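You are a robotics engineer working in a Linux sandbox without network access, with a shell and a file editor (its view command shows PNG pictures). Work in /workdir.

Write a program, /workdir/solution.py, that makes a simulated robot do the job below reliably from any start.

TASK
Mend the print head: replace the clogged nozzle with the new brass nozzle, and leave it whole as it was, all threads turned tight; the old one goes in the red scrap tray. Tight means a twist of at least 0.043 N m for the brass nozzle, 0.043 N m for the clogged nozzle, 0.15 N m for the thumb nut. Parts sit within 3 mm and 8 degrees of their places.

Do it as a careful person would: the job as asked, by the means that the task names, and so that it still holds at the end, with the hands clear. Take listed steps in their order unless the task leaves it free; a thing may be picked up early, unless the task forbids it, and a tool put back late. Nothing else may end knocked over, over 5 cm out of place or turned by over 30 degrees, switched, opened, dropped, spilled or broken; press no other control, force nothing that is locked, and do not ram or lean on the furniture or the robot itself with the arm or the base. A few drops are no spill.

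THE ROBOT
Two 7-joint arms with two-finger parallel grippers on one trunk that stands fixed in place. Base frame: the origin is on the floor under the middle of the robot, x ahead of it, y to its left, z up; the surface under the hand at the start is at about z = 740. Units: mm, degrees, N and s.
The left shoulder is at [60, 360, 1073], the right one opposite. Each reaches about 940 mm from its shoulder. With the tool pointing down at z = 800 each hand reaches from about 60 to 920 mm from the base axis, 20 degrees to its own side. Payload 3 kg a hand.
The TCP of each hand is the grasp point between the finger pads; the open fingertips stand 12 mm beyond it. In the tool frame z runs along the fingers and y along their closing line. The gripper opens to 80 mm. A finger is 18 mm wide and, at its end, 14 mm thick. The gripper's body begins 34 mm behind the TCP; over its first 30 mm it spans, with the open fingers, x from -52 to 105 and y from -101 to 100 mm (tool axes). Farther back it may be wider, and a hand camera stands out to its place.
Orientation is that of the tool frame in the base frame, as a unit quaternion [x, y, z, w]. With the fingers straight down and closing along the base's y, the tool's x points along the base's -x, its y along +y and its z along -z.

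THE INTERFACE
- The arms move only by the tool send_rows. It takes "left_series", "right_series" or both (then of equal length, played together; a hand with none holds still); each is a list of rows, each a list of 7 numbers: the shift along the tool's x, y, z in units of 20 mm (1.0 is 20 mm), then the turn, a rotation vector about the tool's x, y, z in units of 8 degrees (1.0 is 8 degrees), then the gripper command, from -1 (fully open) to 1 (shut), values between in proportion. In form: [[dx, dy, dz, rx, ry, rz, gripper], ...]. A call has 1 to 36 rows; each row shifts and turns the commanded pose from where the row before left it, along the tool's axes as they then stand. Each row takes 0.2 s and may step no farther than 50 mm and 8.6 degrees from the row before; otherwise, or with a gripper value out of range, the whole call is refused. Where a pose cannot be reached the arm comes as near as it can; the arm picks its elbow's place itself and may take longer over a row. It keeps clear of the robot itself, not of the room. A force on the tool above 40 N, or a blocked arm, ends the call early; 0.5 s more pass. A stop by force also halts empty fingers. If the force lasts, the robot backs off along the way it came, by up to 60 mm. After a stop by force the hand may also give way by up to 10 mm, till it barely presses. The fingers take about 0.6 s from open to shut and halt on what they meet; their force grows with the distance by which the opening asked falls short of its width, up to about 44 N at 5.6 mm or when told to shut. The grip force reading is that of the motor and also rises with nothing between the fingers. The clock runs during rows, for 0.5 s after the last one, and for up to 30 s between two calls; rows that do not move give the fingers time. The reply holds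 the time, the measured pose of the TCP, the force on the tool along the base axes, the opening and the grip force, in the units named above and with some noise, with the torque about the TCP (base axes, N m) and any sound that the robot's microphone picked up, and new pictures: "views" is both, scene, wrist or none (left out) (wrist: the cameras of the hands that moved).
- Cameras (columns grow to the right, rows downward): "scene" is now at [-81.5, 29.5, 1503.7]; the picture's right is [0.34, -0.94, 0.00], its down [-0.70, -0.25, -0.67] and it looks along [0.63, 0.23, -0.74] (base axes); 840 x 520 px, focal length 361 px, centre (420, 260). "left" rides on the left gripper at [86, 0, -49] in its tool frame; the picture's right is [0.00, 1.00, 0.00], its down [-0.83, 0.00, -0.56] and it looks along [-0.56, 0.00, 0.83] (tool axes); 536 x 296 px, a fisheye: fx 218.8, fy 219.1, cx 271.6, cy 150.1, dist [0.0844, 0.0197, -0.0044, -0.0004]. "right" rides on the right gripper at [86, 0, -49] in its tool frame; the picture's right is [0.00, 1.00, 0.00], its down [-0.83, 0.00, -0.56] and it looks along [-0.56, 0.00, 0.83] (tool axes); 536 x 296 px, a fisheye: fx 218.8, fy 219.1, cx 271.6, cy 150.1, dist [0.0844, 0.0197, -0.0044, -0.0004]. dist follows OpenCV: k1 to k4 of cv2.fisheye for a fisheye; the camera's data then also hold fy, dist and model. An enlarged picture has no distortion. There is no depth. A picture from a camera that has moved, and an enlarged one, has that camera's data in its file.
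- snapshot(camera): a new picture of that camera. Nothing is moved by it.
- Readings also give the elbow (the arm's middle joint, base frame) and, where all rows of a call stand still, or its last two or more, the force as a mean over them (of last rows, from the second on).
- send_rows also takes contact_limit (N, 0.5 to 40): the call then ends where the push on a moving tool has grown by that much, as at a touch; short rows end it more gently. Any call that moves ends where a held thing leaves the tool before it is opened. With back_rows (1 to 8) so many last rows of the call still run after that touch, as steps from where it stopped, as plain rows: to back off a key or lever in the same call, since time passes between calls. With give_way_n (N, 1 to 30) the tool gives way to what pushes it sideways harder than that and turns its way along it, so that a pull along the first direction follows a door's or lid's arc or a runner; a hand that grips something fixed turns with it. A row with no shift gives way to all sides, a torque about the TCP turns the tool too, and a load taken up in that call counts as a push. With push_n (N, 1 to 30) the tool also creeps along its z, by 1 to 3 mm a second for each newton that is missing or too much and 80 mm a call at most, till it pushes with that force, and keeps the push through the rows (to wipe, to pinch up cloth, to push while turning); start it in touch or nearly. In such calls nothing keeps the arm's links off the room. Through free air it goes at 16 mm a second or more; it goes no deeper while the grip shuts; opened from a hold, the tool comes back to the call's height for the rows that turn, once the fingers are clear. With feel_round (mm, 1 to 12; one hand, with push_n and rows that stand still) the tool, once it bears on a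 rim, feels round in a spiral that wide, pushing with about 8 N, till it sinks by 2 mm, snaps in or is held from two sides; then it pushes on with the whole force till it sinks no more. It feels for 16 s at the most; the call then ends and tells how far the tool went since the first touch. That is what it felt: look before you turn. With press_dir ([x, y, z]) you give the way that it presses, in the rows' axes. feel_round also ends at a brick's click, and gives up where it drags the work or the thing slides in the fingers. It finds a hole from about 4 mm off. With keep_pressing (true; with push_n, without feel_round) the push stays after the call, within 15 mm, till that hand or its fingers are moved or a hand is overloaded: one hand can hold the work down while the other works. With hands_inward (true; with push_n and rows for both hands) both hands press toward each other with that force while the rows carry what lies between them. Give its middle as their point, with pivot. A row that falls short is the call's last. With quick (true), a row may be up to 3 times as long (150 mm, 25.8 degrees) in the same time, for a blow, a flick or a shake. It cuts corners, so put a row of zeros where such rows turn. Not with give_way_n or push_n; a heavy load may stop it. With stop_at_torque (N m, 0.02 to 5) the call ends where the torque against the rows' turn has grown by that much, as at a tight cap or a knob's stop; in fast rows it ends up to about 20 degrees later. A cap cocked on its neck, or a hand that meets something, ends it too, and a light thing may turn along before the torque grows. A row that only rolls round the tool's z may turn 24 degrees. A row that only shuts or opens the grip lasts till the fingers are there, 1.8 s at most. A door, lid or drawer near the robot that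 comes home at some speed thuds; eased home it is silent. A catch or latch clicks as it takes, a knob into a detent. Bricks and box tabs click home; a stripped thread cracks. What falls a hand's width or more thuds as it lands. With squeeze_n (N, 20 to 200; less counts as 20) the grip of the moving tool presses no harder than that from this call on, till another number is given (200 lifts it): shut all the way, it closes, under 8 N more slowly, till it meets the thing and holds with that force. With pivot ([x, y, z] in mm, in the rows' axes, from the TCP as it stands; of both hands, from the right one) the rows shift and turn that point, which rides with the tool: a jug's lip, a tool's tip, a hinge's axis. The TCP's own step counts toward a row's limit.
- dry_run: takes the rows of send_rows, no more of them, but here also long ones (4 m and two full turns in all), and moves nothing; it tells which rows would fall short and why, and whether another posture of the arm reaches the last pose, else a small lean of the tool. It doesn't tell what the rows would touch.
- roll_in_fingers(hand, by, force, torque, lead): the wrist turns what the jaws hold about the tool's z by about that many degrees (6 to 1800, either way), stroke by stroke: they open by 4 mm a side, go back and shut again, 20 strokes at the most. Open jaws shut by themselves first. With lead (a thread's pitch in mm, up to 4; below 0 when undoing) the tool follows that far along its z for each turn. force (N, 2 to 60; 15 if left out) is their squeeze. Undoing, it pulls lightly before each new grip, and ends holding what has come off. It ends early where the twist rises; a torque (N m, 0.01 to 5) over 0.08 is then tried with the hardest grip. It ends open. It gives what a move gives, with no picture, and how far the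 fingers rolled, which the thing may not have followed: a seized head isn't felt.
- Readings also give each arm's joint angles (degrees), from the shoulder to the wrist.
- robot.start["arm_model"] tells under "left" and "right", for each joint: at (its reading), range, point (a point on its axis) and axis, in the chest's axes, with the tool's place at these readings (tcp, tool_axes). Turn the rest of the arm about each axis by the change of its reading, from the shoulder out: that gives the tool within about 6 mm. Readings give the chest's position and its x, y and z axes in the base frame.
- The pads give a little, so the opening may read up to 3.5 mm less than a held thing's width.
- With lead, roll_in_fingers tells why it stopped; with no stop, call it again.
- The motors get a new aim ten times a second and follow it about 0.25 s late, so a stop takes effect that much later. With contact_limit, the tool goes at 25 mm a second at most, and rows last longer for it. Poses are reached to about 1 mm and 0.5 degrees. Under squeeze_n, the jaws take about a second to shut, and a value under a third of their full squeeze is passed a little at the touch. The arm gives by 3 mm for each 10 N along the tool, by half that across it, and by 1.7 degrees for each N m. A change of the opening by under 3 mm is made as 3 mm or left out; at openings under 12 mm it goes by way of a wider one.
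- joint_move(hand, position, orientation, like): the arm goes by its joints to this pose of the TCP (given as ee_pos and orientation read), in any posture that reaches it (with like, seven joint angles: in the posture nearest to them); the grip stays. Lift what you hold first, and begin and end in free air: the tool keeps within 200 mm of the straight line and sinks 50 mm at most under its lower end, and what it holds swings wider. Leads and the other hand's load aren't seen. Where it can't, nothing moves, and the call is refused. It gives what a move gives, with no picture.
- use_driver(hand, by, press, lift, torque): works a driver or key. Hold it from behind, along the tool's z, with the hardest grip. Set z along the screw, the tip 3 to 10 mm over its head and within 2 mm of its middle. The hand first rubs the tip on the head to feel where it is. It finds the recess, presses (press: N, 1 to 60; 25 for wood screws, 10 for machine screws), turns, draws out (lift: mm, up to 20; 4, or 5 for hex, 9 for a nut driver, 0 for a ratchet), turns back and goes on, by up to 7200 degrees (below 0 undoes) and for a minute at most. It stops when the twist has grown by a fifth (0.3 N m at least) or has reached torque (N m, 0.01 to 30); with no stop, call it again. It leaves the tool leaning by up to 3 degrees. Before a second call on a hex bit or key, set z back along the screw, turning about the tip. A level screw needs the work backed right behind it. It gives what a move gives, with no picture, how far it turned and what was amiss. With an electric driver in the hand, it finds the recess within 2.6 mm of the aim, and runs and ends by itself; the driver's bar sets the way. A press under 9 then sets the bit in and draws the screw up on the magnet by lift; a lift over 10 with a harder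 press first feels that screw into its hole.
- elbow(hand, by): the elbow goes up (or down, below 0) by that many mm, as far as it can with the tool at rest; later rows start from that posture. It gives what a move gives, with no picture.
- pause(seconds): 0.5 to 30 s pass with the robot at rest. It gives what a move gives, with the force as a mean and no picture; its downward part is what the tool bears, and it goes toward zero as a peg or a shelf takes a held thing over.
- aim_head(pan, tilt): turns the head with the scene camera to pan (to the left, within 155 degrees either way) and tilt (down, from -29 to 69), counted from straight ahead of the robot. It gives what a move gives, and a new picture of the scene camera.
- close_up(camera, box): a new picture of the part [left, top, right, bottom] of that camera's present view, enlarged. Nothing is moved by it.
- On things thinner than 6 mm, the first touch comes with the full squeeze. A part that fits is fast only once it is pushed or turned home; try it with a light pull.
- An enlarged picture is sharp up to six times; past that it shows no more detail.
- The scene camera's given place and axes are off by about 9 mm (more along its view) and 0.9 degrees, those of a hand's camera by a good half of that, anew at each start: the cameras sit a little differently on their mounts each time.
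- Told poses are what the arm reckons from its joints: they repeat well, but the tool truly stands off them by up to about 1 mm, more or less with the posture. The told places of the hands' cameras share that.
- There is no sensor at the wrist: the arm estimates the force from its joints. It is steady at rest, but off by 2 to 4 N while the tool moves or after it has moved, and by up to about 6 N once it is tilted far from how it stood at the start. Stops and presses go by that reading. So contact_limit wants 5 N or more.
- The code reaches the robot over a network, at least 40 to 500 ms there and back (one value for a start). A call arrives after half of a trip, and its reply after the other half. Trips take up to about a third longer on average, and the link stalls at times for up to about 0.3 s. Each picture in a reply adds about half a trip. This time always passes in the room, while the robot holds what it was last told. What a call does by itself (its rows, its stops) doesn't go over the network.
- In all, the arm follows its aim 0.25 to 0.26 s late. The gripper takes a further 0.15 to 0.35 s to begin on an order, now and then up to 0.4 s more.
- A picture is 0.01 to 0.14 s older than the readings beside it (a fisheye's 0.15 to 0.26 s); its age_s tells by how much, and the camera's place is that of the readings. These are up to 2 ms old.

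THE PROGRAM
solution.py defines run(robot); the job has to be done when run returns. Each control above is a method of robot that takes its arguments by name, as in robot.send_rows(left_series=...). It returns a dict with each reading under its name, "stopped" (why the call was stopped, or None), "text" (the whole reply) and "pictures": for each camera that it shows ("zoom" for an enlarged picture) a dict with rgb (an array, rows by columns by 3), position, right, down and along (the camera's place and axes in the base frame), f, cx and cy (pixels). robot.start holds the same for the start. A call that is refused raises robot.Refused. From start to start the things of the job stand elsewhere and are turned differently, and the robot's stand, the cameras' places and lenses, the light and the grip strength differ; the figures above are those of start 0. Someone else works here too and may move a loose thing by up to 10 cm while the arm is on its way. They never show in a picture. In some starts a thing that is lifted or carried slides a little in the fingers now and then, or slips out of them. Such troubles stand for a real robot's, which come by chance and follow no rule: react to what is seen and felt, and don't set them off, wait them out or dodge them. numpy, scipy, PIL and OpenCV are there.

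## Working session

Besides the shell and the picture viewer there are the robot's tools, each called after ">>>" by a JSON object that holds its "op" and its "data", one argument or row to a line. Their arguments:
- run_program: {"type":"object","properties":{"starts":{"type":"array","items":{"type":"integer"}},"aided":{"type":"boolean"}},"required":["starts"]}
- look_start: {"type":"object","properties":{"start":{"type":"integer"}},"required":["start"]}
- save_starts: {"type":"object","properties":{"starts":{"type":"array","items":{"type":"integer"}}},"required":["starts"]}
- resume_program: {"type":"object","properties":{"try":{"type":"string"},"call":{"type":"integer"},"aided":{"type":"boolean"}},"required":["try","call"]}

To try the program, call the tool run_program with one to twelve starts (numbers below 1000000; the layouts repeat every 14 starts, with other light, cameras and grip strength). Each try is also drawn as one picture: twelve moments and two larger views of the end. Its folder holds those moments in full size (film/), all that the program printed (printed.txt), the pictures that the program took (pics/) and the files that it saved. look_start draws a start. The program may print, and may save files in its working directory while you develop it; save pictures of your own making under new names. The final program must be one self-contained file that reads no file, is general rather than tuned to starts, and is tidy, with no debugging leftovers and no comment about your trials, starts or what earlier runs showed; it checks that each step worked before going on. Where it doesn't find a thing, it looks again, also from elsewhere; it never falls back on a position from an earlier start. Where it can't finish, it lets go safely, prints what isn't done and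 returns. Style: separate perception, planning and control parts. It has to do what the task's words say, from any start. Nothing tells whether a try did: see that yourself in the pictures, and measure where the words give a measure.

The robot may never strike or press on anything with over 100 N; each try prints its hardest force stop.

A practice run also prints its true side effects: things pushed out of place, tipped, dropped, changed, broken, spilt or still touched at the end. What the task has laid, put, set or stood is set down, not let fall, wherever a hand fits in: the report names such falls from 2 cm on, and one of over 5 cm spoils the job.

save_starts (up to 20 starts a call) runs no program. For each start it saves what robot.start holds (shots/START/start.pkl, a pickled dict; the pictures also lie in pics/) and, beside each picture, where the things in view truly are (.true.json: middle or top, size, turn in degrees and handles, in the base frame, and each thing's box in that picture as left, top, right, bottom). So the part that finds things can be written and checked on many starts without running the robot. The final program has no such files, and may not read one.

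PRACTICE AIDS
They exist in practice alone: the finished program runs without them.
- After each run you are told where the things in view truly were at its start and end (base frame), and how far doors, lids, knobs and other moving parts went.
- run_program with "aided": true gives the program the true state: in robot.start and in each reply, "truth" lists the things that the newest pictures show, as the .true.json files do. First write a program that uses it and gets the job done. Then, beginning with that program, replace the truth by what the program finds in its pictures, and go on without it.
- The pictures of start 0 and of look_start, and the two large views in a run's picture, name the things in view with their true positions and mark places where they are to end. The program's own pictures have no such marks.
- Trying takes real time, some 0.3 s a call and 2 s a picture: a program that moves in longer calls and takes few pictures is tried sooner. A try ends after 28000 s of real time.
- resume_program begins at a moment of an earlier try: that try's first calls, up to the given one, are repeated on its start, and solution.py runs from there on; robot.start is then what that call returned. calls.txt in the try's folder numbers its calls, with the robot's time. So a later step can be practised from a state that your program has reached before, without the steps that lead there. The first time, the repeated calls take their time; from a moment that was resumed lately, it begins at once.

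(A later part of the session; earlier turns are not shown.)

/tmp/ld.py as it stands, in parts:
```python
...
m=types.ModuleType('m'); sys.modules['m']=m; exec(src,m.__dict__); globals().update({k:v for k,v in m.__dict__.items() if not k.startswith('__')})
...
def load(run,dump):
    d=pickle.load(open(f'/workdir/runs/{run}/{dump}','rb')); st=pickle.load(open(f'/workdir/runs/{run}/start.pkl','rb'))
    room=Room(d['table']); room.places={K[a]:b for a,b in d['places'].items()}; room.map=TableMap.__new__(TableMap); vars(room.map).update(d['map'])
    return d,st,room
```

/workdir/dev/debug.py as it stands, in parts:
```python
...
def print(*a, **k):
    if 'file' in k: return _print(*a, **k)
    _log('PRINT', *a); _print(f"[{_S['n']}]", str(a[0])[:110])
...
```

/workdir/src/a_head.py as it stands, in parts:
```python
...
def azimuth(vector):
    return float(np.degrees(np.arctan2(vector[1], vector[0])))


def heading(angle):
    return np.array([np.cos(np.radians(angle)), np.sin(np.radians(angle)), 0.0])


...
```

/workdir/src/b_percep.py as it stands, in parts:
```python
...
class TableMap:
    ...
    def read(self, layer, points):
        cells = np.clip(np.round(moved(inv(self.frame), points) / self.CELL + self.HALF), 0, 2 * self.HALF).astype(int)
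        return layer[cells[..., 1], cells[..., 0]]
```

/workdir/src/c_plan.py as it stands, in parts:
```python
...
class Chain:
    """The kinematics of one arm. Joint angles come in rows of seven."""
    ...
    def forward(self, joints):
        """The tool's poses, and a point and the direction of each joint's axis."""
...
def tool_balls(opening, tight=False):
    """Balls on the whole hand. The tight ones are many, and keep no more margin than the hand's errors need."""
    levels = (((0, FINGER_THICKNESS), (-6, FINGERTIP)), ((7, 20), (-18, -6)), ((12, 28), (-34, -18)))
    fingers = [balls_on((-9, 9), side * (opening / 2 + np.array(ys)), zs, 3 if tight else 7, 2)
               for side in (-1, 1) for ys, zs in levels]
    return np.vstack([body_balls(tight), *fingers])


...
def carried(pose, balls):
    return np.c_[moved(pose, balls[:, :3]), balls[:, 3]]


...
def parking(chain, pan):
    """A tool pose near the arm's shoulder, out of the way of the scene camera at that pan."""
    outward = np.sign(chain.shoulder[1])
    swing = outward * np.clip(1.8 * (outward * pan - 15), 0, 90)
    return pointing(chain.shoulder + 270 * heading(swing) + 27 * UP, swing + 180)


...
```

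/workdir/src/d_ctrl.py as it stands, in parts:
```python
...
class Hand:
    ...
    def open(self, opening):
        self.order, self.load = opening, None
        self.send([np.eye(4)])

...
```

```bash
cd /workdir && ls runs | tail -30; grep -l 'leant on' runs/*/trace.txt runs/*/calls.txt runs/*/printed.txt 2>/dev/null; cat dev/tr.sh; cat dev/debug.py; cat build.sh
```

```text
038_start88
038_start89
038_start90
038_start91
038_start92
038_start93
039_start100
039_start101
039_start102
039_start103
039_start82
039_start89
039_start94
039_start95
039_start96
039_start97
039_start98
039_start99
040_start104
040_start105
040_start106
040_start107
040_start108
040_start109
040_start110
040_start111
040_start112
040_start113
040_start114
040_start115
runs/016_start16/trace.txt
runs/016_start17/trace.txt
runs/024_start34/trace.txt
runs/040_start104/trace.txt
runs/040_start110/trace.txt
#!/bin/bash
# tr.sh run from to [a]: compact trace
f=/workdir/runs/$1/trace.txt
if [ "$4" = a ]; then g='^$'; else g=' \. send\|= choose\|> locate\|   truth'; fi
awk -v a=$2 -v b=$3 '$1>=a && $1<=b' $f | grep -v "$g" | sed -E "s/^ *([0-9]+) +[0-9.]+/\1/; s/\{'contact_limit': 6.0\}/CL/; s/the force on the tool changed by as much as was asked.*/TOUCH/; s/\[ +/[/g; s/([0-9.]) +([-0-9])/\1 \2/g; s/ +$//; s/ +\]/]/g; s/is_about \.\. 2//" | cut -c1-${W:-170}


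# ---------------- development wrapper (not part of the final program) ----------------
import pickle, time, traceback, functools
np.set_printoptions(precision=1, suppress=True, linewidth=200)
_LOG = open('trace.txt', 'w'); _S = dict(n=0, t=0.0, depth=0, truth={}); _REC = []
def _log(*a):
    print(f"{_S['n']:4d} {_S['t']:6.1f} " + ' ' * _S['depth'] + ' '.join(str(x) for x in a), file=_LOG, flush=True)
def _fmt(v):
    if isinstance(v, Kind): return v.name.split()[0] if 'noz' in v.name else v.name.split()[-1]
    if isinstance(v, Hand): return v.side
    if isinstance(v, View): return f'pic{getattr(v, "n", 0)}'
    if isinstance(v, Option): return f'<c{v.cost:.1f} {_tool(v.pose)} w{v.opening:.0f} q{None if v.joints is None else v.joints.round().astype(int).tolist()}>'.replace(', ', ',')
    if isinstance(v, np.ndarray) and v.shape == (4, 4): return f'{at(v)}z{(v[:3, 2] * 100).round().astype(int)}y{azimuth(v[:3, 0]):.0f}'
    if isinstance(v, np.ndarray): return str(v) if v.size < 10 else '[..]'
    if isinstance(v, (float, np.floating)): return f'{v:.2f}'
    if isinstance(v, (list, tuple)): return '(' + ' '.join(_fmt(x) for x in v[:4]) + ')' if not (len(v) and isinstance(v[0], np.ndarray) and v[0].ndim == 2 and v[0].shape[1] == 3) else '..'
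    if callable(v): return getattr(v, '__name__', '.')
    return str(v)
def _tool(T):
    side = azimuth(T[:3, 1]) + 90
    return f"{at(T)} s{(side + 180) % 360 - 180:.0f} l{np.degrees(np.arctan2(T[:3, 2] @ heading(side), -T[2, 2])):.0f}"
class _Robot:
    def __init__(s, r): s.r = r; s.start = r.start; s.Refused = r.Refused
    def __getattr__(s, name):
        def call(**k):
            try: r = getattr(s.r, name)(**k)
            except s.r.Refused as e:
                _log('REFUSED', name, e); raise
            _S['n'] += 1; _S['t'] = r.get('time', _S['t'])
            for t in r.get('truth', ()):
                if 'centre' in t: _S['truth'][t['name']] = (t, _S['n'])
            side = k.get('hand') or ('left' if 'left_series' in k else 'right' if 'right_series' in k else None)
            if side:
                rows = k.get(side + '_series', ()); T = shift(*r[side + '_ee_pos']); T[:3, :3] = Rotation.from_quat(r[side + '_orientation']).as_matrix()
                known = ('left', 'right', 'chest', 'head', 'time', 'stops so far', 'text', 'pictures', 'truth')
                extra = {a: b for a, b in r.items() if not a.startswith(known) and b is not None}
                _log('.', name[:4], side[0], len(rows), {a: (b if not isinstance(b, list) else '..') for a, b in k.items() if 'series' not in a and a != 'hand'} or '', _tool(T), 'w', r[side + '_gripper_width'], 'F', np.array(r[side + '_contact_force']),
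                     np.round(r[side + '_joint angles']).astype(int) if len(rows) > 12 or not rows else '', (str(extra.get('stopped', '')).split('):')[-1][:60] + ' ' + str({a: b for a, b in extra.items() if not a.startswith('stopped')})[:120]) if extra else '')
            return r
        return call
def _wrap(owner, name, pre=False, rec=False):
    f = owner[name] if isinstance(owner, dict) else getattr(owner, name)
    @functools.wraps(f)
    def g(*a, **k):
        args = ' '.join(_fmt(x) for x in a if not isinstance(x, (Job, Room)) and not (isinstance(x, list) and x and isinstance(x[0], Option)))
        if pre: _log('>', name, args)
        _S['depth'] += 1; t0 = time.process_time()
        try: r = f(*a, **k)
        except Exception as e:
            _S['depth'] -= 1; _log('!', name, repr(e)[:200], '' if isinstance(e, Setback) else traceback.format_exc()[-400:]); raise
        _S['depth'] -= 1
        if not pre or r is not None: _log('=', name, '' if pre else args, '->', _fmt(r), f'{time.process_time() - t0:.1f}s' if time.process_time() - t0 > 1 and not pre else '')
        if rec and isinstance(a[0], View):
            _REC.append(dict(f=name, n=a[0].n, tool=a[0].tool, opening=a[0].opening, mount=a[0].m, kind=getattr(a[1], 'name', None) if len(a) > 1 else None,
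                             arg=[x for x in a[2:] if isinstance(x, (np.ndarray, float))], res=r if name != 'search' else r[:3]))
            t = _S['truth'].get(_REC[-1]['kind'])
            if t and t[1] == _S['n']:
                _REC[-1]['truth'] = t[0]
                pose = a[0].tool @ r[0] if name == 'in_hand' else r[0][1] if name == 'search' and r else None
                _log('   truth', t[0]['centre'], 'yaw', t[0]['yaw'], 'tilt', t[0]['tilt'], '' if pose is None else f'mine {moved(pose, (a[1].corners.min(0) + a[1].corners.max(0)) / 2)} tilt {angle_between(pose[:3, 2], UP):.1f}', f"intool {moved(inv(a[0].tool), t[0]['centre'])}" if name == 'in_hand' else '')
        return r
    owner.__setitem__(name, g) if isinstance(owner, dict) else setattr(owner, name, g)
_vinit = View.__init__
def _vi(s, picture, tool=None, opening=None, mount=np.zeros(6)):
    _vinit(s, picture, tool, opening, mount); s.n = _S['n'] + 1; s.m = mount
View.__init__ = _vi
for _n in [n for n in vars(Job) if not n.startswith('_') and n not in ('steps', 'run', 'insist', 'use', 'go', 'find_leaflet', 'set_head', 'approach', 'look_at_seat', 'recall') and callable(getattr(Job, n))]: _wrap(Job, _n, pre=True)
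for _n in ('swing_over',): _wrap(Hand, _n, pre=True)
for _n in ('choose', 'lower'): _wrap(Hand, _n)
for _n in ('search', 'in_hand', 'on_seat', 'calibrate_on_pads'): _wrap(globals(), _n, rec=True)
for _n in ('calibrate_on_head', 'effort'): _wrap(globals(), _n)
def _dump(tag, **k):
    room = _S['job'].room
    pickle.dump(dict(k, table=room.table, places={a.name: b for a, b in room.places.items()}, map=room.map and vars(room.map),
                     hands={h.side: dict(pose=h.pose, joints=h.joints, opening=h.opening, load=getattr(h.load, 'name', None), held=h.held, mount=h.mount) for h in _S['job'].hands}), open(f"dump_{_S['n']}_{tag}.pkl", 'wb'))
_ji = Job.__init__
def _jinit(s, robot): _ji(s, robot); _S['job'] = s; pickle.dump({a: b for a, b in robot.start.items() if a != 'pictures'}, open('start.pkl', 'wb'))
Job.__init__ = _jinit
_route = route
def route(room, chain, *a):
    r = _route(room, chain, *a)
    if r is None: _log('ROUTE NONE'); _dump('route', args=a, side='left' if chain.shoulder[1] > 0 else 'right')
    return r
_si = Setback.__init__
def _sinit(s, *a): _si(s, *a); _dump('setback')
Setback.__init__ = _sinit
_loc = Job.locate
_la = Hand.look_at
def _look_at(s, *a):
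    _S['view'] = _la(s, *a); return _S['view']
Hand.look_at = _look_at
def _locate(s, hand, kind, *a):
    prior = s.room.places.get(kind); r = _loc(s, hand, kind, *a); v = _S['view']
    if kind in s.room.places: _REC.append(dict(f='locate', n=v.n, tool=v.tool, opening=v.opening, mount=v.m, kind=kind.name, arg=[prior], res=s.room.places[kind], truth=_S['truth'].get(kind.name, [None])[0]))
    pass; _log('   located', _fmt(s.room.places.get(kind)), 'truth', *([_S['truth'][kind.name][0][k] for k in ('centre', 'yaw', 'tilt')] if kind.name in _S['truth'] else ())); return r
Job.locate = _locate
_print = print
def print(*a, **k):
    if 'file' in k: return _print(*a, **k)
    _log('PRINT', *a); _print(f"[{_S['n']}]", str(a[0])[:110])
_run = run
def run(robot):
    try:
        _run(_Robot(robot))
    except Exception:
        _log(traceback.format_exc()); _print(traceback.format_exc()[-500:])
    finally:
        pickle.dump(_REC, open('rec.pkl', 'wb')); _print('calls', _S['n'], 'time', _S['t'], 'cpu', round(time.process_time()))
#!/bin/bash
cd /workdir
if [ "$1" = final ]; then cat src/[a-e]*.py > solution.py; else cat src/[a-e]*.py dev/debug.py $1 > solution.py; fi
python -m py_compile solution.py && wc -l solution.py; python -m pyflakes solution.py 2>/dev/null | head
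```

```bash
cd /workdir && grep -n 'leant on' runs/*/trace.txt | cut -c1-420; W=260 dev/tr.sh 040_start110 222 262 a | cut -c1-260
```

```text
runs/016_start16/trace.txt:545: 300 1070.4     . send l 9  [ 524.8  212.4 1041.9] s-40 l5 w 36.0 F [-0.5 -0.3  0. ]   the arm was blocked (forearm on something outside); the com {'the left forearm leant on something, up to 32 N': ''}
runs/016_start16/trace.txt:556: 301 1073.0    . send l 36  [ 508.1  204.4 1061.3] s-41 l5 w 36.0 F [-0.4 -0.8  0.7] [ -71   80  107  126  -49   86 -162]  the arm was blocked (forearm on something outside); the com {'the left forearm leant on something, up to 49 N': ''}
runs/016_start16/trace.txt:566: 302 1075.3    . send l 36  [ 496.   194.  1062.1] s-41 l5 w 36.0 F [-0.2 -1.5  1.1] [ -72   80  108  128  -49   85 -160]  the arm was blocked (forearm on something outside); the com {'the left forearm leant on something, up to 31 N': ''}
runs/016_start16/trace.txt:576: 303 1077.7    . send l 36  [ 483.   184.6 1062.6] s-41 l5 w 36.0 F [-0.6  0.5  1.5] [ -72   80  108  130  -49   84 -159]  the arm was blocked (forearm on something outside); the com {'the left forearm leant on something, up to 44 N': ''}
runs/016_start16/trace.txt:586: 304 1080.0    . send l 36  [ 471.   176.3 1062.5] s-41 l5 w 36.0 F [ 0.9 -1.   1.6] [ -72   80  109  132  -48   83 -157]  the arm was blocked (forearm on something outside); the com {'the left forearm leant on something, up to 40 N': ''}
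runs/016_start17/trace.txt:42337: 675 1757.6   . send l 21  [ 409.5  319.8 1085.4] s174 l2 w 80.0 F [ 1.5  1.  -0.8] [ 36 -40 -31 150  -9  68   9]  the arm was blocked; the commanded pose is now the measured {'the left forearm leant on something, up to 25 N': ''}
runs/016_start17/trace.txt:42345: 676 1759.4   . send l 7  [ 407.6  320.5 1086.5] s174 l2 w 80.0 F [1.2 2.1 0. ]   the arm was blocked; the commanded pose is now the measured {'the left forearm leant on something, up to 36 N': '', 'hardest press of base, trunk or arm so far': '36 N'}
runs/024_start34/trace.txt:1154: 660  978.1   . send l 3  [ 371.3  336.6 1124. ] s179 l0 w 79.6 F [-2.1 -1.1  1.9]   the arm was blocked; the commanded pose is now the measured {'the left forearm leant on something, up to 28 N': ''}
runs/024_start34/trace.txt:1162: 661  980.1   . send l 6  [ 368.3  337.9 1122.7] s180 l0 w 79.6 F [-1.4 -2.3  0.8]   the arm was blocked (forearm on something outside); the com {'the left forearm leant on something, up to 26 N': ''}
runs/040_start104/trace.txt:1598: 886 1247.0   . send l 4  [ 342.7  354.1 1108.1] s-180 l0 w 79.9 F [ 2.3 -1.7 -0.5]   the arm was blocked (forearm on something outside); the com {'the left forearm leant on something, up to 47 N': '', 'hardest press of base, trunk or arm so far': '45 N'}
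runs/040_start110/trace.txt:438: 235  666.8     . send l 34  [ 483.8  286.5 1077.1] s132 l-0 w 79.6 F [3.2 0.8 1.5] [ 40 -24 -27 141 -15  60 -26]  the arm was blocked (forearm on something outside); the com {'the left forearm leant on something, up to 40 N': ''}
runs/040_start110/trace.txt:472: 245  683.6     . send l 32  [ 461.2  286.1 1158.8] s-179 l1 w 79.6 F [2.3 1.7 0.4] [ 30 -29 -19 133  -4  74  16]  the arm was blocked; the commanded pose is now the measured {'the left forearm leant on something, up to 18 N': ''}
runs/040_start110/trace.txt:507: 256  702.0     . send l 32  [ 414.   317.  1145.9] s180 l0 w 79.6 F [2.1 1.4 0.8] [ 20 -38 -11 142  -6  75  12]  the arm was blocked (forearm on something outside); the com {'the left forearm leant on something, up to 42 N': ''}
222    . elbo l 0 {'by': 300} [880.1 42.7 790.] s-32 l40 w 14.1 F [3.3 -0.7 0.6] [12 78 17 51 -10 14 -193]
223    . send l 32  [631.8 11.3 792.4] s30 l20 w 13.4 F [3. -1.2 1.5] [49 43 -17 105 -15 27 -100]
224    . send l 1  [631.7 11.5 792.7] s30 l20 w 13.4 F [3. -1.2 1.6]
225    . send l 2  [631.7 11.6 792.6] s30 l20 w 13.4 F [3.1 -1.1 1.5]
226    = in_hand pic227 brass [8.1 17.4 20.8]z[-54 -71 -46]y-180 -> ([8. 17.4 20.8]z[-54 -71 -45]y-180 True)
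226       truth [634.0, 9.0, 778.0] yaw -79.0 tilt 78 mine [635.9 9.1 780.3] tilt 75.7 intool [-4.3 3.4 14.]
226     = choose right -> <c0.6 [629.4 11.2 756.] s165 l-10 w27 q[33,43,1,100,-16,31,62]>
226     = choose right -> <c0.6 [629.4 11.2 756.] s165 l-10 w27 q[33,43,1,100,-16,31,62]>
226     = choose right -> <c0.6 [629.3 -8.8 756.] s165 l-10 w27 q[29,42,4,103,-20,30,64]>
226     = choose right -> <c0.6 [629.4 11.2 756.] s164 l-10 w27 q[33,43,1,100,-16,31,63]>
226     = choose right -> <c0.6 [629.3 -8.8 756.] s165 l-10 w27 q[29,42,4,103,-20,30,64]>
226     = choose right -> <c0.6 [629.4 11.3 756.] s164 l-10 w27 q[33,43,1,100,-16,31,63]>
226     = choose right -> <c0.6 [629.3 -8.8 756.] s164 l-10 w27 q[29,42,4,103,-20,30,64]>
226     = choose right -> <c0.6 [629.4 11.3 756.] s163 l-10 w27 q[33,44,1,100,-16,31,64]>
226     = choose right -> <c0.8 [629.5 11.5 756.] s135 l-10 w27 q[36,45,-1,96,-15,38,91]>
226     = choose right -> <c0.6 [629.3 -8.7 756.] s164 l-10 w27 q[29,42,4,103,-20,30,65]>
226     = choose right -> <c0.8 [629.5 11.6 756.] s135 l-10 w27 q[36,45,-1,96,-15,38,92]>
226     = choose right -> <c1.4 [609.3 -208.9 754.6] s165 l0 w27 q[16,31,-1,122,1,27,30]>
226     = choose right -> <c0.6 [629.3 -8.7 756.] s163 l-10 w27 q[30,42,3,103,-19,30,65]>
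226     = choose right -> <c0.8 [629.5 11.6 756.] s134 l-10 w27 q[36,45,-1,96,-15,38,92]>
226     = choose right -> <c0.7 [629.5 -8.5 756.] s135 l-10 w27 q[35,43,-2,99,-15,36,90]>
226     = choose right -> <c1.4 [609.3 -208.9 754.6] s165 l0 w27 q[16,31,-1,122,1,27,30]>
226     = choose right -> <c0.6 [629.3 -8.7 756.] s162 l-10 w27 q[30,42,3,103,-19,30,66]>
226     = choose right -> <c0.8 [629.6 11.6 756.] s134 l-10 w27 q[36,45,-1,96,-15,38,92]>
226     = choose right -> <c0.7 [629.5 -8.4 756.] s135 l-10 w27 q[35,43,-2,99,-15,36,90]>
226     = choose right -> <c1.4 [609.3 -208.9 754.6] s164 l-0 w27 q[16,31,-1,122,1,27,30]>
226     = choose right -> <c0.8 [629.5 -8.4 756.] s134 l-10 w27 q[35,43,-2,99,-15,36,91]>
226     = choose right -> <c1.4 [609.3 -208.9 754.6] s164 l0 w27 q[19,32,-4,122,4,27,29]>
226     = choose right -> <c0.8 [629.5 11.6 756.] s135 l-10 w27 q[36,45,-1,96,-15,38,91]>
226     = choose right -> <c0.8 [629.5 -8.4 756.] s134 l-10 w27 q[35,43,-2,99,-15,37,91]>
226    = choose left -> <c4.0 [631.3 11.8 759.9] s30 l20 w25 q[33,42,0,103,-36,31,-86]> 2.9s
227    . send l 1  [630.7 12.5 791.9] s30 l20 w 13.4 F [5.8 -0.1 1.]
228    . send l 1  [630.9 11.6 791.8] s30 l20 w 13.4 F [3.2 0. 1.7]
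229     . send l 8 CL [631.1 11.8 763.2] s30 l20 w 13.4 F [2.6 2.7 0.]
230     . send l 4 CL [631.4 12.1 760.1] s30 l20 w 13.4 F [2.3 -0.5 1.1]   TOUCH
230    = lower left [631.3 11.8 758.4]z[30 17 -94]y30 4 -> 1.66
231    . send l 1  [631.4 12.1 760.1] s30 l20 w 24.4 F [2.3 -0.6 0.6]
232    . send l 6  [631.4 12.2 791.8] s30 l20 w 24.4 F [3.3 -1.2 0.9]
232   = set_down  -> True
232  > locate left brass
233   = search pic234 brass 741.01  -> ((0.69 [652.2 6.7 747.5]z[-95 31 0]y143) (0.28 [605.7 22.2 747.5]z[95 -33 0]y160) (0.27 [605.7 22.2 747.5]z[95 -33 0]y161) (0.15 [701.6 18.4 747.5]z[-1 -100 0]y-92))
233      truth [634.0, 13.0, 746.0] yaw 71.0 tilt 90 mine [634.6 12.4 747.5] tilt 90.0
233     located [652.1 6.7 747.4]z[-95 31 0]y-108 truth [634.0, 13.0, 746.0] 71.0 90
233  > pick right brass .
233   > descend right brass .
233    = choose right (brass) -> <c0.6 [628.1 14.5 756.] s162 l-10 w27 q[34,44,0,100,-15,31,65]>
233    > park left
233     = choose left -> <c0.7 [330.3 359.9 1100.] s-180 l0 w80 q[-2,-55,2,159,1,76,-1]>
234     . elbo l 0 {'by': 300} [631.4 12.2 791.6] s30 l20 w 24.4 F [3.3 -1.2 0.8] [50 43 -18 105 -14 26 -100]
235     . send l 34  [483.8 286.5 1077.1] s132 l-0 w 79.6 F [3.2 0.8 1.5] [40 -24 -27 141 -15 60 -26]  the arm was blocked (forearm on something outside); the com {'the left forearm leant on something, up to 40 N': ''}
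235    ! park Setback('the left arm was stopped: stopped in row 27 (left hand): the arm was blocked (forearm on something outside); the commanded pose is now the measured one')
235   ! descend Setback('the left arm was stopped: stopped in row 27 (left hand): the arm was blocked (forearm on something outside); the commanded pose is now the measured one')
235  ! pick Setback('the left arm was stopped: stopped in row 27 (left hand): the arm was blocked (forearm on something outside); the commanded pose is now the measured one')
235 ! put_on Setback('the left arm was stopped: stopped in row 27 (left hand): the arm was blocked (forearm on something outside); the commanded pose is now the measured one')
235 PRINT Setback: the left arm was stopped: stopped in row 27 (left hand): the arm was blocked (forearm on something outside); the commanded pose is now the measured one
235 > back_off
235 > take_stock
235  = choose left -> <c0.4 [669.8 -49.1 1026.] s180 l-0 w80 q[32,37,3,72,-2,72,34]>
236  . send l 18  [669.5 -49.2 1026.] s180 l0 w 79.6 F [3.3 -0.1 0.4] [44 38 -15 71 10 72 29]
237  . send l 2  [669.7 -49.1 1025.5] s180 l0 w 79.6 F [4.3 -1.5 0.3]
237  > locate left tray
238   = search pic239 tray 741.01  -> ((0.48 [695.4 144.9 740.9]z[0 0 100]y113) (0.39 [675.7 152.9 741.]z[0 0 100]y-157) (0.29 [717.2 139.2 741.]z[0 0 100]y-157) (0.20 [684.1 171.8 741.]z[0 0 100]y113))
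238      truth [693.0, 146.0, 751.0] yaw -67.0 tilt 0 mine [695.4 144.9 752.4] tilt 0.0
238     located [692. 143.4 741.2]z[0 0 100]y113 truth [693.0, 146.0, 751.0] -67.0 0
238  > locate left duct
239   = search pic240 duct 741.01  -> ((0.63 [631.6 -89.1 741.]z[0 0 100]y30) (0.31 [631.6 -89. 741.1]z[0 0 100]y-146) (0.30 [631.6 -89. 741.1]z[0 0 100]y-146) (0.27 [631.5 -88.9 757.5]z[0 0 -100]y32))
239      truth [633.0, -87.0, 748.0] yaw -150.0 tilt 0 mine [634.4 -87.5 749.2] tilt 0.1
239     located [631.6 -89.1 741.]z[0 0 100]y30 truth [633.0, -87.0, 748.0] -150.0 0
239  > locate left sock
240     located [649.8 -269.8 741.]z[0 0 100]y60 truth [649.0, -269.0, 752.0] -120.0 0
240  > locate left nut
241     located [650.8 -169. 741.]z[0 0 100]y149 truth [649.0, -169.0, 748.0] 104.0 0
241  > locate left brass
242     located [654.2 7.3 747.4]z[-96 29 0]y-107 truth [634.0, 13.0, 746.0] 71.0 90
242  > locate left clogged
243     located [696.8 152.2 751.5]z[-52 -86 0]y-121 truth [684.0, 137.0, 751.0] -30.0 90
243 > put_on brass
243  > pick right brass .
243   > descend right brass .
243    = choose right (brass) -> <c0.6 [630.1 14.6 756.] s163 l-10 w27 q[34,44,0,99,-15,31,64]>
243    > park left
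243     = choose left -> <c0.7 [330.3 359.9 1100.] s-180 l0 w80 q[0,-55,0,159,0,76,0]>
244     . elbo l 0 {'by': 300} [669.9 -49.2 1025.5] s180 l0 w 79.6 F [4.3 -1.4 0.3] [44 38 -15 71 10 72 29]
245     . send l 32  [461.2 286.1 1158.8] s-179 l1 w 79.6 F [2.3 1.7 0.4] [30 -29 -19 133 -4 74 16]  the arm was blocked; the commanded pose is now the measured {'the left forearm leant on something, up to 18 N': ''}
245    ! park Setback('the left arm was stopped: stopped in row 26 (left hand): the arm was blocked; the commanded pose is now the measured one')
245   ! descend Setback('the left arm was stopped: stopped in row 26 (left hand): the arm was blocked; the commanded pose is now the measured one')
245  ! pick Setback('the left arm was stopped: stopped in row 26 (left hand): the arm was blocked; the commanded pose is now the measured one')
245 ! put_on Setback('the left arm was stopped: stopped in row 26 (left hand): the arm was blocked; the commanded pose is now the measured one')
245 PRINT Setback: the left arm was stopped: stopped in row 26 (left hand): the arm was blocked; the commanded pose is now the measured one
245 > back_off
245 > take_stock
245  = choose left -> <c0.3 [669.8 -49.1 1026.] s180 l-0 w80 q[32,37,3,72,-2,72,34]>
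246  . send l 19  [669.4 -49.5 1025.4] s-180 l-0 w 79.6 F [3.6 -0.1 -0.4] [38 37 -5 72 3 71 32]
247  . send l 1  [669.7 -48.4 1026.6] s180 l-0 w 79.6 F [2.7 2.2 0.9]
248  . send l 2  [670. -48.8 1026.2] s180 l-0 w 79.6 F [3. 1.6 1.]
248  > locate left tray
249   = search pic250 tray 741.01  -> ((0.48 [695. 144.5 740.9]z[0 0 100]y113) (0.47 [695. 144.5 741.]z[0 0 100]y113) (0.36 [686.3 126.2 741.]z[0 0 100]y-157) (0.21 [683.3 172.3 741.]z[0 0 100]y113))
249      truth [693.0, 146.0, 751.0] yaw -67.0 tilt 0 mine [695. 144.5 752.4] tilt 0.0
249     located [695. 144.5 740.9]z[0 0 100]y113 truth [693.0, 146.0, 751.0] -67.0 0
249  > locate left duct
250   = search pic251 duct 741.01  -> ((0.64 [631.4 -89.3 741.]z[0 0 100]y30) (0.64 [631.4 -89.3 741.]z[0 0 100]y30) (0.31 [631.4 -89.2 741.1]z[0 0 100]y-146) (0.26 [631.3 -89.1 757.5]z[0 0 -100]y33))
250      truth [633.0, -87.0, 748.0] yaw -150.0 tilt 0 mine [634.2 -87.7 749.2] tilt 0.1
250     located [631.4 -89.3 741.]z[0 0 100]y30 truth [633.0, -87.0, 748.0] -150.0 0
250  > locate left sock
251     located [649.7 -270.1 741.]z[0 0 100]y60 truth [649.0, -269.0, 752.0] -120.0 0
251  > locate left nut
252     located [650.5 -169.2 741.]z[0 0 100]y149 truth [649.0, -169.0, 748.0] 104.0 0
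252  > locate left brass
253     located [654. 7.2 747.4]z[-96 29 0]y-107 truth [634.0, 13.0, 746.0] 71.0 90
253  > locate left clogged
254     located [696.5 151.9 751.5]z[-52 -86 0]y-122 truth [684.0, 137.0, 751.0] -30.0 90
254 > put_on brass
254  > pick right brass .
254   > descend right brass .
254    = choose right (brass) -> <c0.6 [630. 14.6 756.] s163 l-10 w27 q[34,44,0,100,-15,31,64]>
254    > park left
254     = choose left -> <c0.7 [330.3 359.9 1100.] s-180 l0 w80 q[0,-55,0,159,0,76,0]>
255     . elbo l 0 {'by': 300} [670. -48.7 1026.2] s180 l-0 w 79.6 F [2.9 1.6 1.] [37 37 -5 71 3 72 32]
256     . send l 32  [414. 317. 1145.9] s180 l0 w 79.6 F [2.1 1.4 0.8] [20 -38 -11 142 -6 75 12]  the arm was blocked (forearm on something outside); the com {'the left forearm leant on something, up to 42 N': ''}
256    ! park Setback('the left arm was stopped: stopped in row 29 (left hand): the arm was blocked (forearm on something outside); the commanded pose is now the measured one')
256   ! descend Setback('the left arm was stopped: stopped in row 29 (left hand): the arm was blocked (forearm on something outside); the commanded pose is now the measured one')
256  ! pick Setback('the left arm was stopped: stopped in row 29 (left hand): the arm was blocked (forearm on something outside); the commanded pose is now the measured one')
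256 ! put_on Setback('the left arm was stopped: stopped in row 29 (left hand): the arm was blocked (forearm on something outside); the commanded pose is now the measured one')
256 PRINT Setback: the left arm was stopped: stopped in row 29 (left hand): the arm was blocked (forearm on something outside); the commanded pose is now the measured one
256 > back_off
256 > take_stock
256  = choose left -> <c0.4 [669.8 -49.1 1026.] s180 l-0 w80 q[32,37,3,72,-2,72,34]>
257  . send l 22  [669.5 -48.7 1026.5] s180 l0 w 79.6 F [2.3 0.4 0.7] [32 37 3 71 -2 72 34]
258  . send l 2  [669.2 -48.8 1026.2] s180 l0 w 79.6 F [1.4 -1.2 1.1]
258  > locate left tray
259   = search pic260 tray 741.01  -> ((0.46 [694.8 144.2 741.]z[0 0 100]y113) (0.46 [694.8 144.2 741.]z[0 0 100]y113) (0.36 [686.1 126. 741.]z[0 0 100]y-157) (0.22 [682.9 172.5 741.]z[0 0 100]y113))
259      truth [693.0, 146.0, 751.0] yaw -67.0 tilt 0 mine [694.8 144.2 752.5] tilt 0.0
259     located [694.8 144.3 740.9]z[0 0 100]y113 truth [693.0, 146.0, 751.0] -67.0 0
259  > locate left duct
260   = search pic261 duct 741.01  -> ((0.63 [631.4 -89.4 741.]z[0 0 100]y30) (0.63 [631.4 -89.4 741.]z[0 0 100]y30) (0.31 [631.4 -89.3 741.1]z[0 0 100]y-146) (0.26 [631.3 -89.2 757.5]z[0 0 -100]y33))
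260      truth [633.0, -87.0, 748.0] yaw -150.0 tilt 0 mine [634.2 -87.8 749.2] tilt 0.1
260     located [631.4 -89.4 741.]z[0 0 100]y30 truth [633.0, -87.0, 748.0] -150.0 0
260  > locate left sock
261     located [649.8 -270. 741.]z[0 0 100]y60 truth [649.0, -269.0, 752.0] -120.0 0
261  > locate left nut
262     located [650.6 -169.2 741.1]z[0 0 100]y149 truth [649.0, -169.0, 748.0] 104.0 0
262  > locate left brass
```

View /workdir/runs/040_start110/film.png

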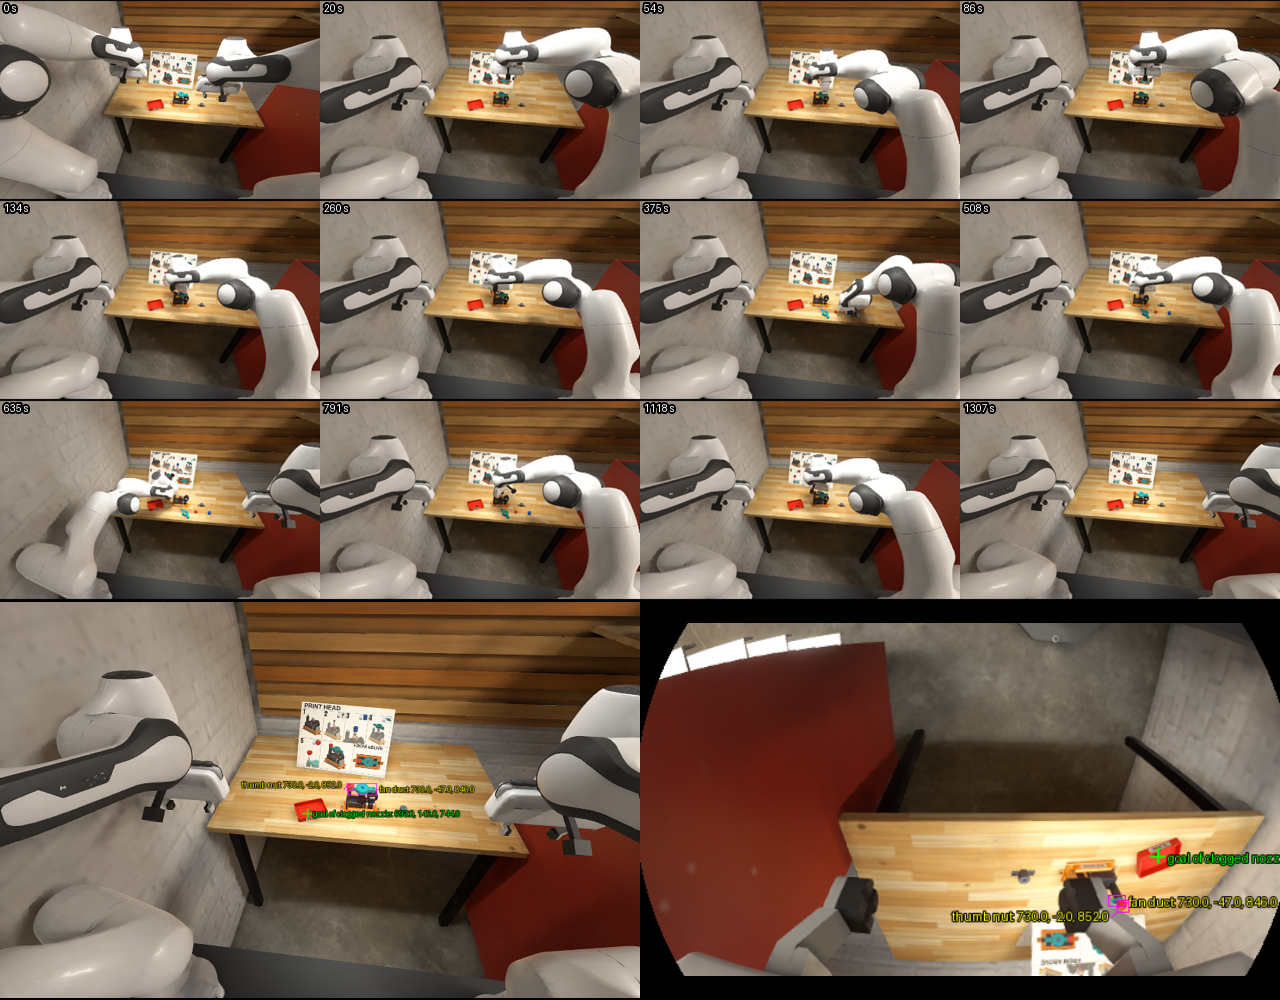

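```bash
cd /workdir && cat dev/ld.py && cat > /tmp/a.py <<'E'
exec(open('/workdir/dev/ld.py').read())
import pickle
st=pickle.load(open('/workdir/runs/040_start110/start.pkl','rb'))
ch=Chain(st,'left')
np.set_printoptions(precision=0,suppress=True,linewidth=200)
print(st['left_joint angles'], st['left_elbow'], st['left_ee_pos'], st['head pan, tilt'])
for q in ([40,-24,-27,141,-15,60,-26],[30,-29,-19,133,-4,74,16],[20,-38,-11,142,-6,75,12],[36,-40,-31,150,-9,68,9],[0,-55,0,159,0,76,0],[-71,80,107,126,-49,86,-162],st['left_joint angles']):
    P,pts,ax=ch.forward(np.array([q],float))
    print(q,'tool',P[0,:3,3],'elbow',pts[0,3],'wrist',pts[0,4])
E
python /tmp/a.py; W=220 dev/tr.sh 040_start110 262 275 a | grep -v 'choose\|truth\|search'; cat runs/040_start110/printed.txt | head -30; sed -n '236,237p;246,247p;257p' runs/040_start110/calls.txt | cut -c1-600
```

```text
import types,sys,pickle,time
src=''.join(open(f'/workdir/src/{n}.py').read() for n in ('a_head','b_percep','c_plan','d_ctrl','e_job'))
m=types.ModuleType('m'); sys.modules['m']=m; exec(src,m.__dict__); globals().update({k:v for k,v in m.__dict__.items() if not k.startswith('__')})
K={k.name:k for k in (*PARTS,TRAY,HOLDER,LEAFLET,HEAD)}
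def load(run,dump):
    d=pickle.load(open(f'/workdir/runs/{run}/{dump}','rb')); st=pickle.load(open(f'/workdir/runs/{run}/start.pkl','rb'))
    room=Room(d['table']); room.places={K[a]:b for a,b in d['places'].items()}; room.map=TableMap.__new__(TableMap); vars(room.map).update(d['map'])
    return d,st,room
[5.7, -7.3, 5.2, 127.0, 0.8, 60.1, 10.6] [101.0, 348.0, 1396.9] [555.3, 262.3, 1071.0] [6.2, 42.1]
[40, -24, -27, 141, -15, 60, -26] tool [ 483.  283. 1072.] elbow [  37.  428. 1392.] wrist [ 394.  310. 1277.]
[30, -29, -19, 133, -4, 74, 16] tool [ 464.  292. 1161.] elbow [   0.  426. 1387.] wrist [ 381.  332. 1365.]
[20, -38, -11, 142, -6, 75, 12] tool [ 414.  317. 1150.] elbow [ -57.  419. 1372.] wrist [ 327.  341. 1356.]
[36, -40, -31, 150, -9, 68, 9] tool [ 406.  319. 1078.] elbow [ -35.  482. 1361.] wrist [ 336.  380. 1283.]
[0, -55, 0, 159, 0, 76, 0] tool [ 329.  360. 1102.] elbow [-151.  360. 1322.] wrist [ 241.  360. 1309.]
[-71, 80, 107, 126, -49, 86, -162] tool [ 504.  200. 1058.] elbow [ 235.  624. 1152.] wrist [ 503.  347. 1228.]
[5.7, -7.3, 5.2, 127.0, 0.8, 60.1, 10.6] tool [ 556.  263. 1071.] elbow [ 101.  348. 1397.] wrist [ 469.  279. 1278.]
262  > locate left brass
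263  > locate left clogged
264 > put_on brass
264  > pick right brass .
264   > descend right brass .
264    > park left
265     . send l 31  [329.5 358.4 1099.6] s-180 l-0 w 79.6 F [2.4 0.2 0.7] [14 -56 -11 159 -9 76 10]
266     . send l 1  [329.3 359.5 1099.9] s-180 l0 w 79.6 F [1.8 0.5 1.4]
267     . send l 1  [330.2 360.1 1100.] s-180 l-0 w 79.6 F [2.5 1.9 1.8]
268     . send l 2  [330.3 360.1 1100.] s-180 l-0 w 79.6 F [2.5 1.9 1.8]
269    . send r 36  [633.6 -1.2 813.6] s163 l-10 w 27.1 F [0.1 -0.8 0.2] [28 40 5 101 -20 34 65]
270    . send r 2  [629.8 14.8 788.5] s163 l-10 w 27.1 F [0.1 -0.3 0.9]
271    . send r 2  [629.5 14.9 788.4] s163 l-10 w 27.1 F [0.6 -0.5 0.7]
271    > locate right brass
273    . send r 1  [627.8 16.1 788.5] s162 l-10 w 27.1 F [0.4 -1. 1.2]
274    . send r 1  [627.8 16. 788.3] s162 l-10 w 27.1 F [0.2 -1.3 1.2]
275     . send r 7 CL [627.6 16.1 760.7] s162 l-10 w 27.1 F [0.4 -0.3 1.6]
[235] Setback: the left arm was stopped: stopped in row 27 (left hand): the arm was blocked (forearm on something ou
[245] Setback: the left arm was stopped: stopped in row 26 (left hand): the arm was blocked; the commanded pose is n
[256] Setback: the left arm was stopped: stopped in row 29 (left hand): the arm was blocked (forearm on something ou
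[489] The print head is mended.
calls 489 time 1306.9 cpu 32
236 671.4 s send_rows
237 672.6 s send_rows
246 688.5 s send_rows
247 689.5 s send_rows
257 707.4 s send_rows
```

```bash
cd /workdir && ls shots | tr '\n' ' '; ls runs/040_start110/pics | head -5; python - <<'E'
from PIL import Image, ImageDraw
import glob
ims=[]
for s in range(98,112):
    f=sorted(glob.glob(f'/workdir/runs/0[34]*_start{s}/pics/*scene.png'))
    f2=sorted(glob.glob(f'/workdir/runs/0[34]*_start{s}/film/*'))
    print(s,s%14,f[:1],f2[-3:])
    im=Image.open(f[0]).convert('RGB').resize((420,260)); ImageDraw.Draw(im).text((4,4),f'{s} L{s%14}',fill='yellow'); ims.append(im)
M=Image.new('RGB',(420*4,260*4))
for k,im in enumerate(ims): M.paste(im,(k%4*420,k//4*260))
M.save('/workdir/pics/m.png')
E
```

```text
0 1 10 11 12 13 2 3 4 5 6 7 8 9 000_left.json
000_left.png
000_right.json
000_right.png
000_scene.json
98 0 ['/workdir/runs/039_start98/pics/000_scene.png'] ['/workdir/runs/039_start98/film/09_700s.png', '/workdir/runs/039_start98/film/10_874s.png', '/workdir/runs/039_start98/film/11_1089s.png']
99 1 ['/workdir/runs/039_start99/pics/000_scene.png'] ['/workdir/runs/039_start99/film/09_718s.png', '/workdir/runs/039_start99/film/10_907s.png', '/workdir/runs/039_start99/film/11_1076s.png']
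100 2 ['/workdir/runs/039_start100/pics/000_scene.png'] ['/workdir/runs/039_start100/film/09_785s.png', '/workdir/runs/039_start100/film/10_989s.png', '/workdir/runs/039_start100/film/11_1173s.png']
101 3 ['/workdir/runs/039_start101/pics/000_scene.png'] ['/workdir/runs/039_start101/film/09_801s.png', '/workdir/runs/039_start101/film/10_997s.png', '/workdir/runs/039_start101/film/11_1218s.png']
102 4 ['/workdir/runs/039_start102/pics/000_scene.png'] ['/workdir/runs/039_start102/film/09_781s.png', '/workdir/runs/039_start102/film/10_963s.png', '/workdir/runs/039_start102/film/11_1173s.png']
103 5 ['/workdir/runs/039_start103/pics/000_scene.png'] ['/workdir/runs/039_start103/film/09_759s.png', '/workdir/runs/039_start103/film/10_1056s.png', '/workdir/runs/039_start103/film/11_1226s.png']
104 6 ['/workdir/runs/040_start104/pics/000_scene.png'] ['/workdir/runs/040_start104/film/09_823s.png', '/workdir/runs/040_start104/film/10_1070s.png', '/workdir/runs/040_start104/film/11_1263s.png']
105 7 ['/workdir/runs/040_start105/pics/000_scene.png'] ['/workdir/runs/040_start105/film/09_780s.png', '/workdir/runs/040_start105/film/10_972s.png', '/workdir/runs/040_start105/film/11_1182s.png']
106 8 ['/workdir/runs/040_start106/pics/000_scene.png'] ['/workdir/runs/040_start106/film/09_751s.png', '/workdir/runs/040_start106/film/10_927s.png', '/workdir/runs/040_start106/film/11_1102s.png']
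107 9 ['/workdir/runs/040_start107/pics/000_scene.png'] ['/workdir/runs/040_start107/film/09_753s.png', '/workdir/runs/040_start107/film/10_969s.png', '/workdir/runs/040_start107/film/11_1217s.png']
108 10 ['/workdir/runs/040_start108/pics/000_scene.png'] ['/workdir/runs/040_start108/film/09_728s.png', '/workdir/runs/040_start108/film/10_978s.png', '/workdir/runs/040_start108/film/11_1217s.png']
109 11 ['/workdir/runs/040_start109/pics/000_scene.png'] ['/workdir/runs/040_start109/film/09_771s.png', '/workdir/runs/040_start109/film/10_955s.png', '/workdir/runs/040_start109/film/11_1191s.png']
110 12 ['/workdir/runs/040_start110/pics/000_scene.png'] ['/workdir/runs/040_start110/film/09_791s.png', '/workdir/runs/040_start110/film/10_1118s.png', '/workdir/runs/040_start110/film/11_1307s.png']
111 13 ['/workdir/runs/040_start111/pics/000_scene.png'] ['/workdir/runs/040_start111/film/09_670s.png', '/workdir/runs/040_start111/film/10_845s.png', '/workdir/runs/040_start111/film/11_1061s.png']
```

View /workdir/pics/m.png

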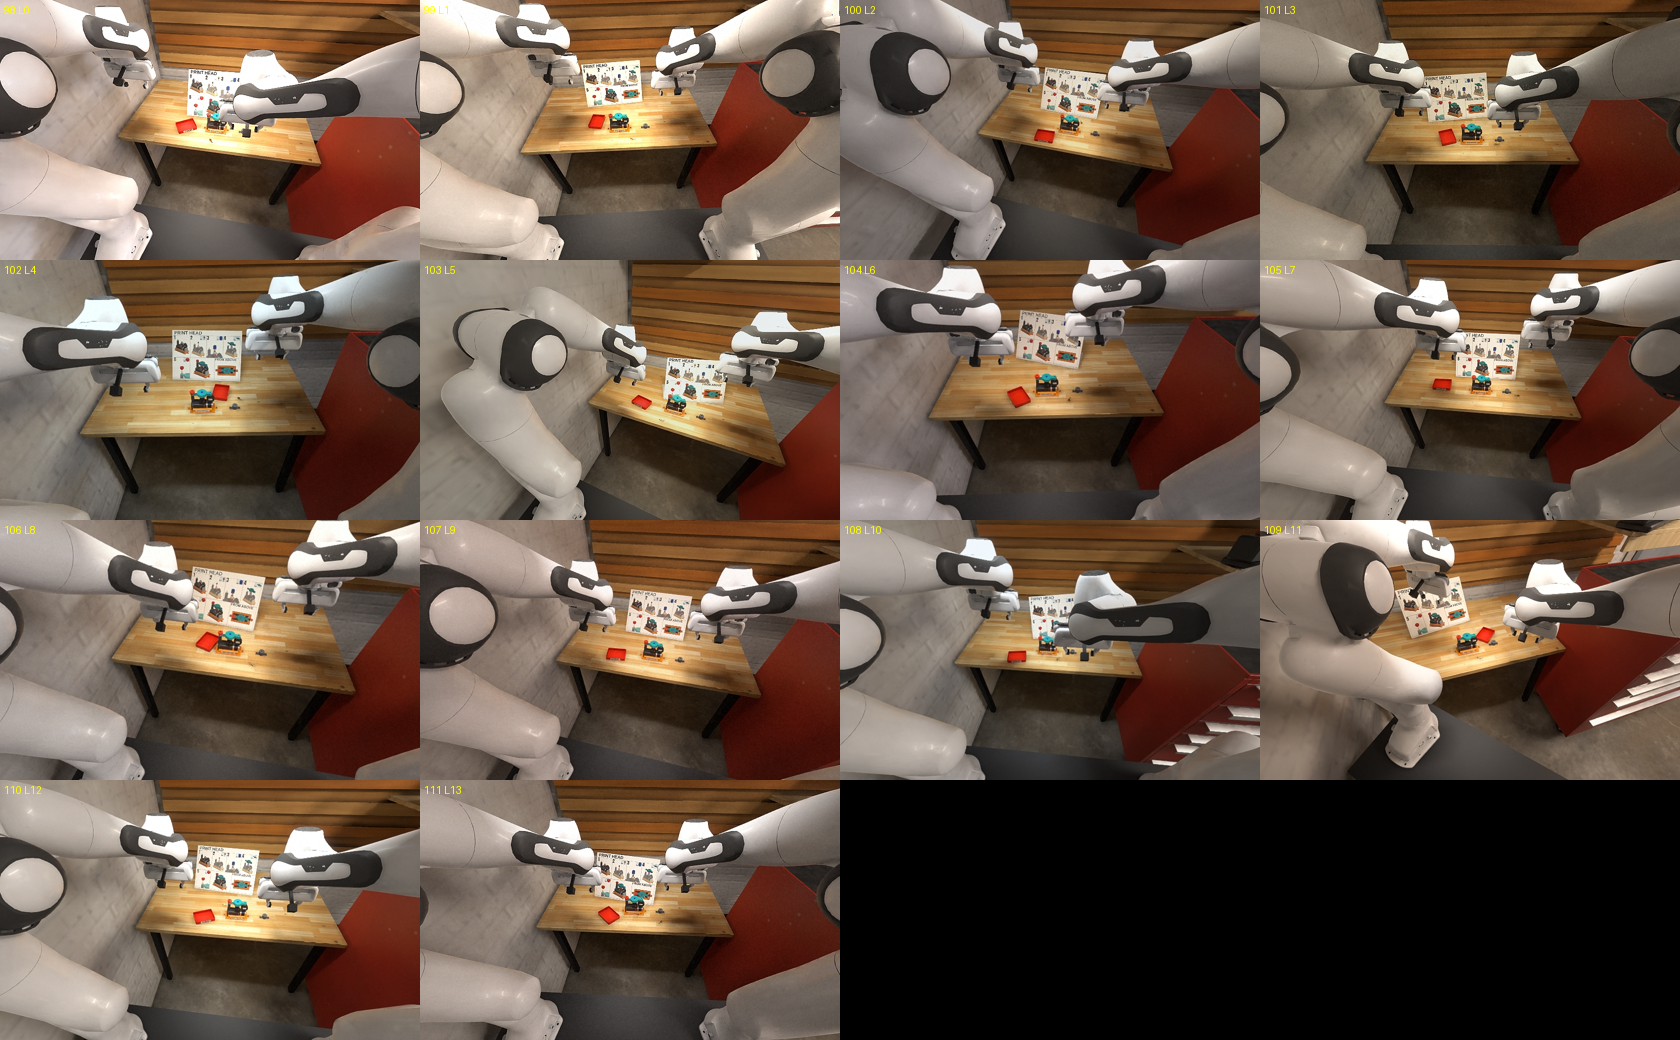

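```bash
cd /workdir && cat > /tmp/a.py <<'E'
exec(open('/workdir/dev/ld.py').read())
import pickle,glob,re,collections
H={0:(680,100),1:(680,50),2:(680,100),3:(730,0),4:(730,50),5:(780,50),6:(680,0),7:(680,0),8:(680,50),9:(730,50),10:(780,100),11:(552,410),12:(730,-50),13:(680,0)}
res=collections.defaultdict(list)
for d in sorted(glob.glob('/workdir/runs/03[3-9]_start*')+glob.glob('/workdir/runs/040_start*')):
    s=int(d.split('start')[1]); L=s%14
    try: st=pickle.load(open(d+'/start.pkl','rb'))
    except Exception: continue
    if st['time']>0: continue
    ch=Chain(st,'left'); n=heading(135 if L==11 else 90); h=np.r_[H[L],0]
    P=parking(ch,st['head pan, tilt'][0]); b=carried(P,tool_balls(80))
    pk=np.max((b[:,:3]-h)@n+b[:,3])
    qs=[list(map(int,m.group(1).split())) for m in re.finditer(r'\. \w+ l .*F \[[^\]]*\] \[([-\d ]+)\]',open(d+'/trace.txt').read())]
    qs=np.array([q for q in qs if len(q)==7],float)
    if not len(qs): continue
    T,pts,_=ch.forward(qs)
    res[L].append((round(st['head pan, tilt'][0]),round(pk),round(((pts[:,3]-h)@n).max()),round(((pts[:,4]-h)@n).max())))
for L in sorted(res): print(L,round(azimuth(np.r_[H[L],0]-(-80,0,0))),res[L])
E
python /tmp/a.py
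```

```text
0 7 [(18, 398, 266, 284), (32, 505, 267, 364), (11, 367, 275, 266), (10, 367, 292, 297), (9, 367, 275, 266)]
1 4 [(0, 417, 334, 315), (0, 417, 334, 315), (8, 417, 329, 313), (6, 417, 334, 314), (-2, 417, 334, 315), (2, 417, 331, 318)]
2 7 [(9, 367, 284, 278), (12, 367, 270, 277), (11, 367, 289, 267), (14, 367, 279, 275), (11, 367, 270, 274)]
3 0 [(-20, 467, 398, 368), (-4, 467, 398, 366), (0, 467, 398, 366), (7, 467, 399, 365)]
4 4 [(1, 417, 358, 320), (-6, 417, 355, 323), (-2, 417, 359, 320), (0, 417, 358, 320)]
5 3 [(12, 417, 349, 363), (13, 417, 336, 345), (14, 417, 349, 363), (22, 481, 349, 364), (14, 417, 349, 363)]
6 0 [(5, 467, 400, 371), (0, 467, 394, 369), (-2, 467, 476, 382)]
7 0 [(1, 467, 388, 364), (1, 467, 386, 368), (0, 467, 381, 368), (2, 467, 390, 366), (6, 467, 380, 379)]
8 4 [(-3, 417, 338, 314), (2, 417, 336, 320), (9, 417, 338, 312)]
9 4 [(15, 419, 330, 318), (11, 417, 330, 318), (13, 417, 334, 315), (12, 417, 329, 313)]
10 7 [(11, 367, 281, 308), (8, 367, 284, 301), (6, 367, 282, 316)]
11 33 [(44, 456, 416, 363), (23, 283, 460, 226), (29, 331, 448, 267)]
12 -4 [(9, 517, 433, 414), (9, 517, 454, 423), (9, 517, 453, 418), (0, 517, 439, 417), (6, 517, 478, 423)]
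13 0 [(0, 467, 374, 361), (2, 467, 398, 366), (2, 467, 398, 366), (-2, 467, 400, 371), (4, 467, 403, 368), (2, 467, 398, 365)]
```

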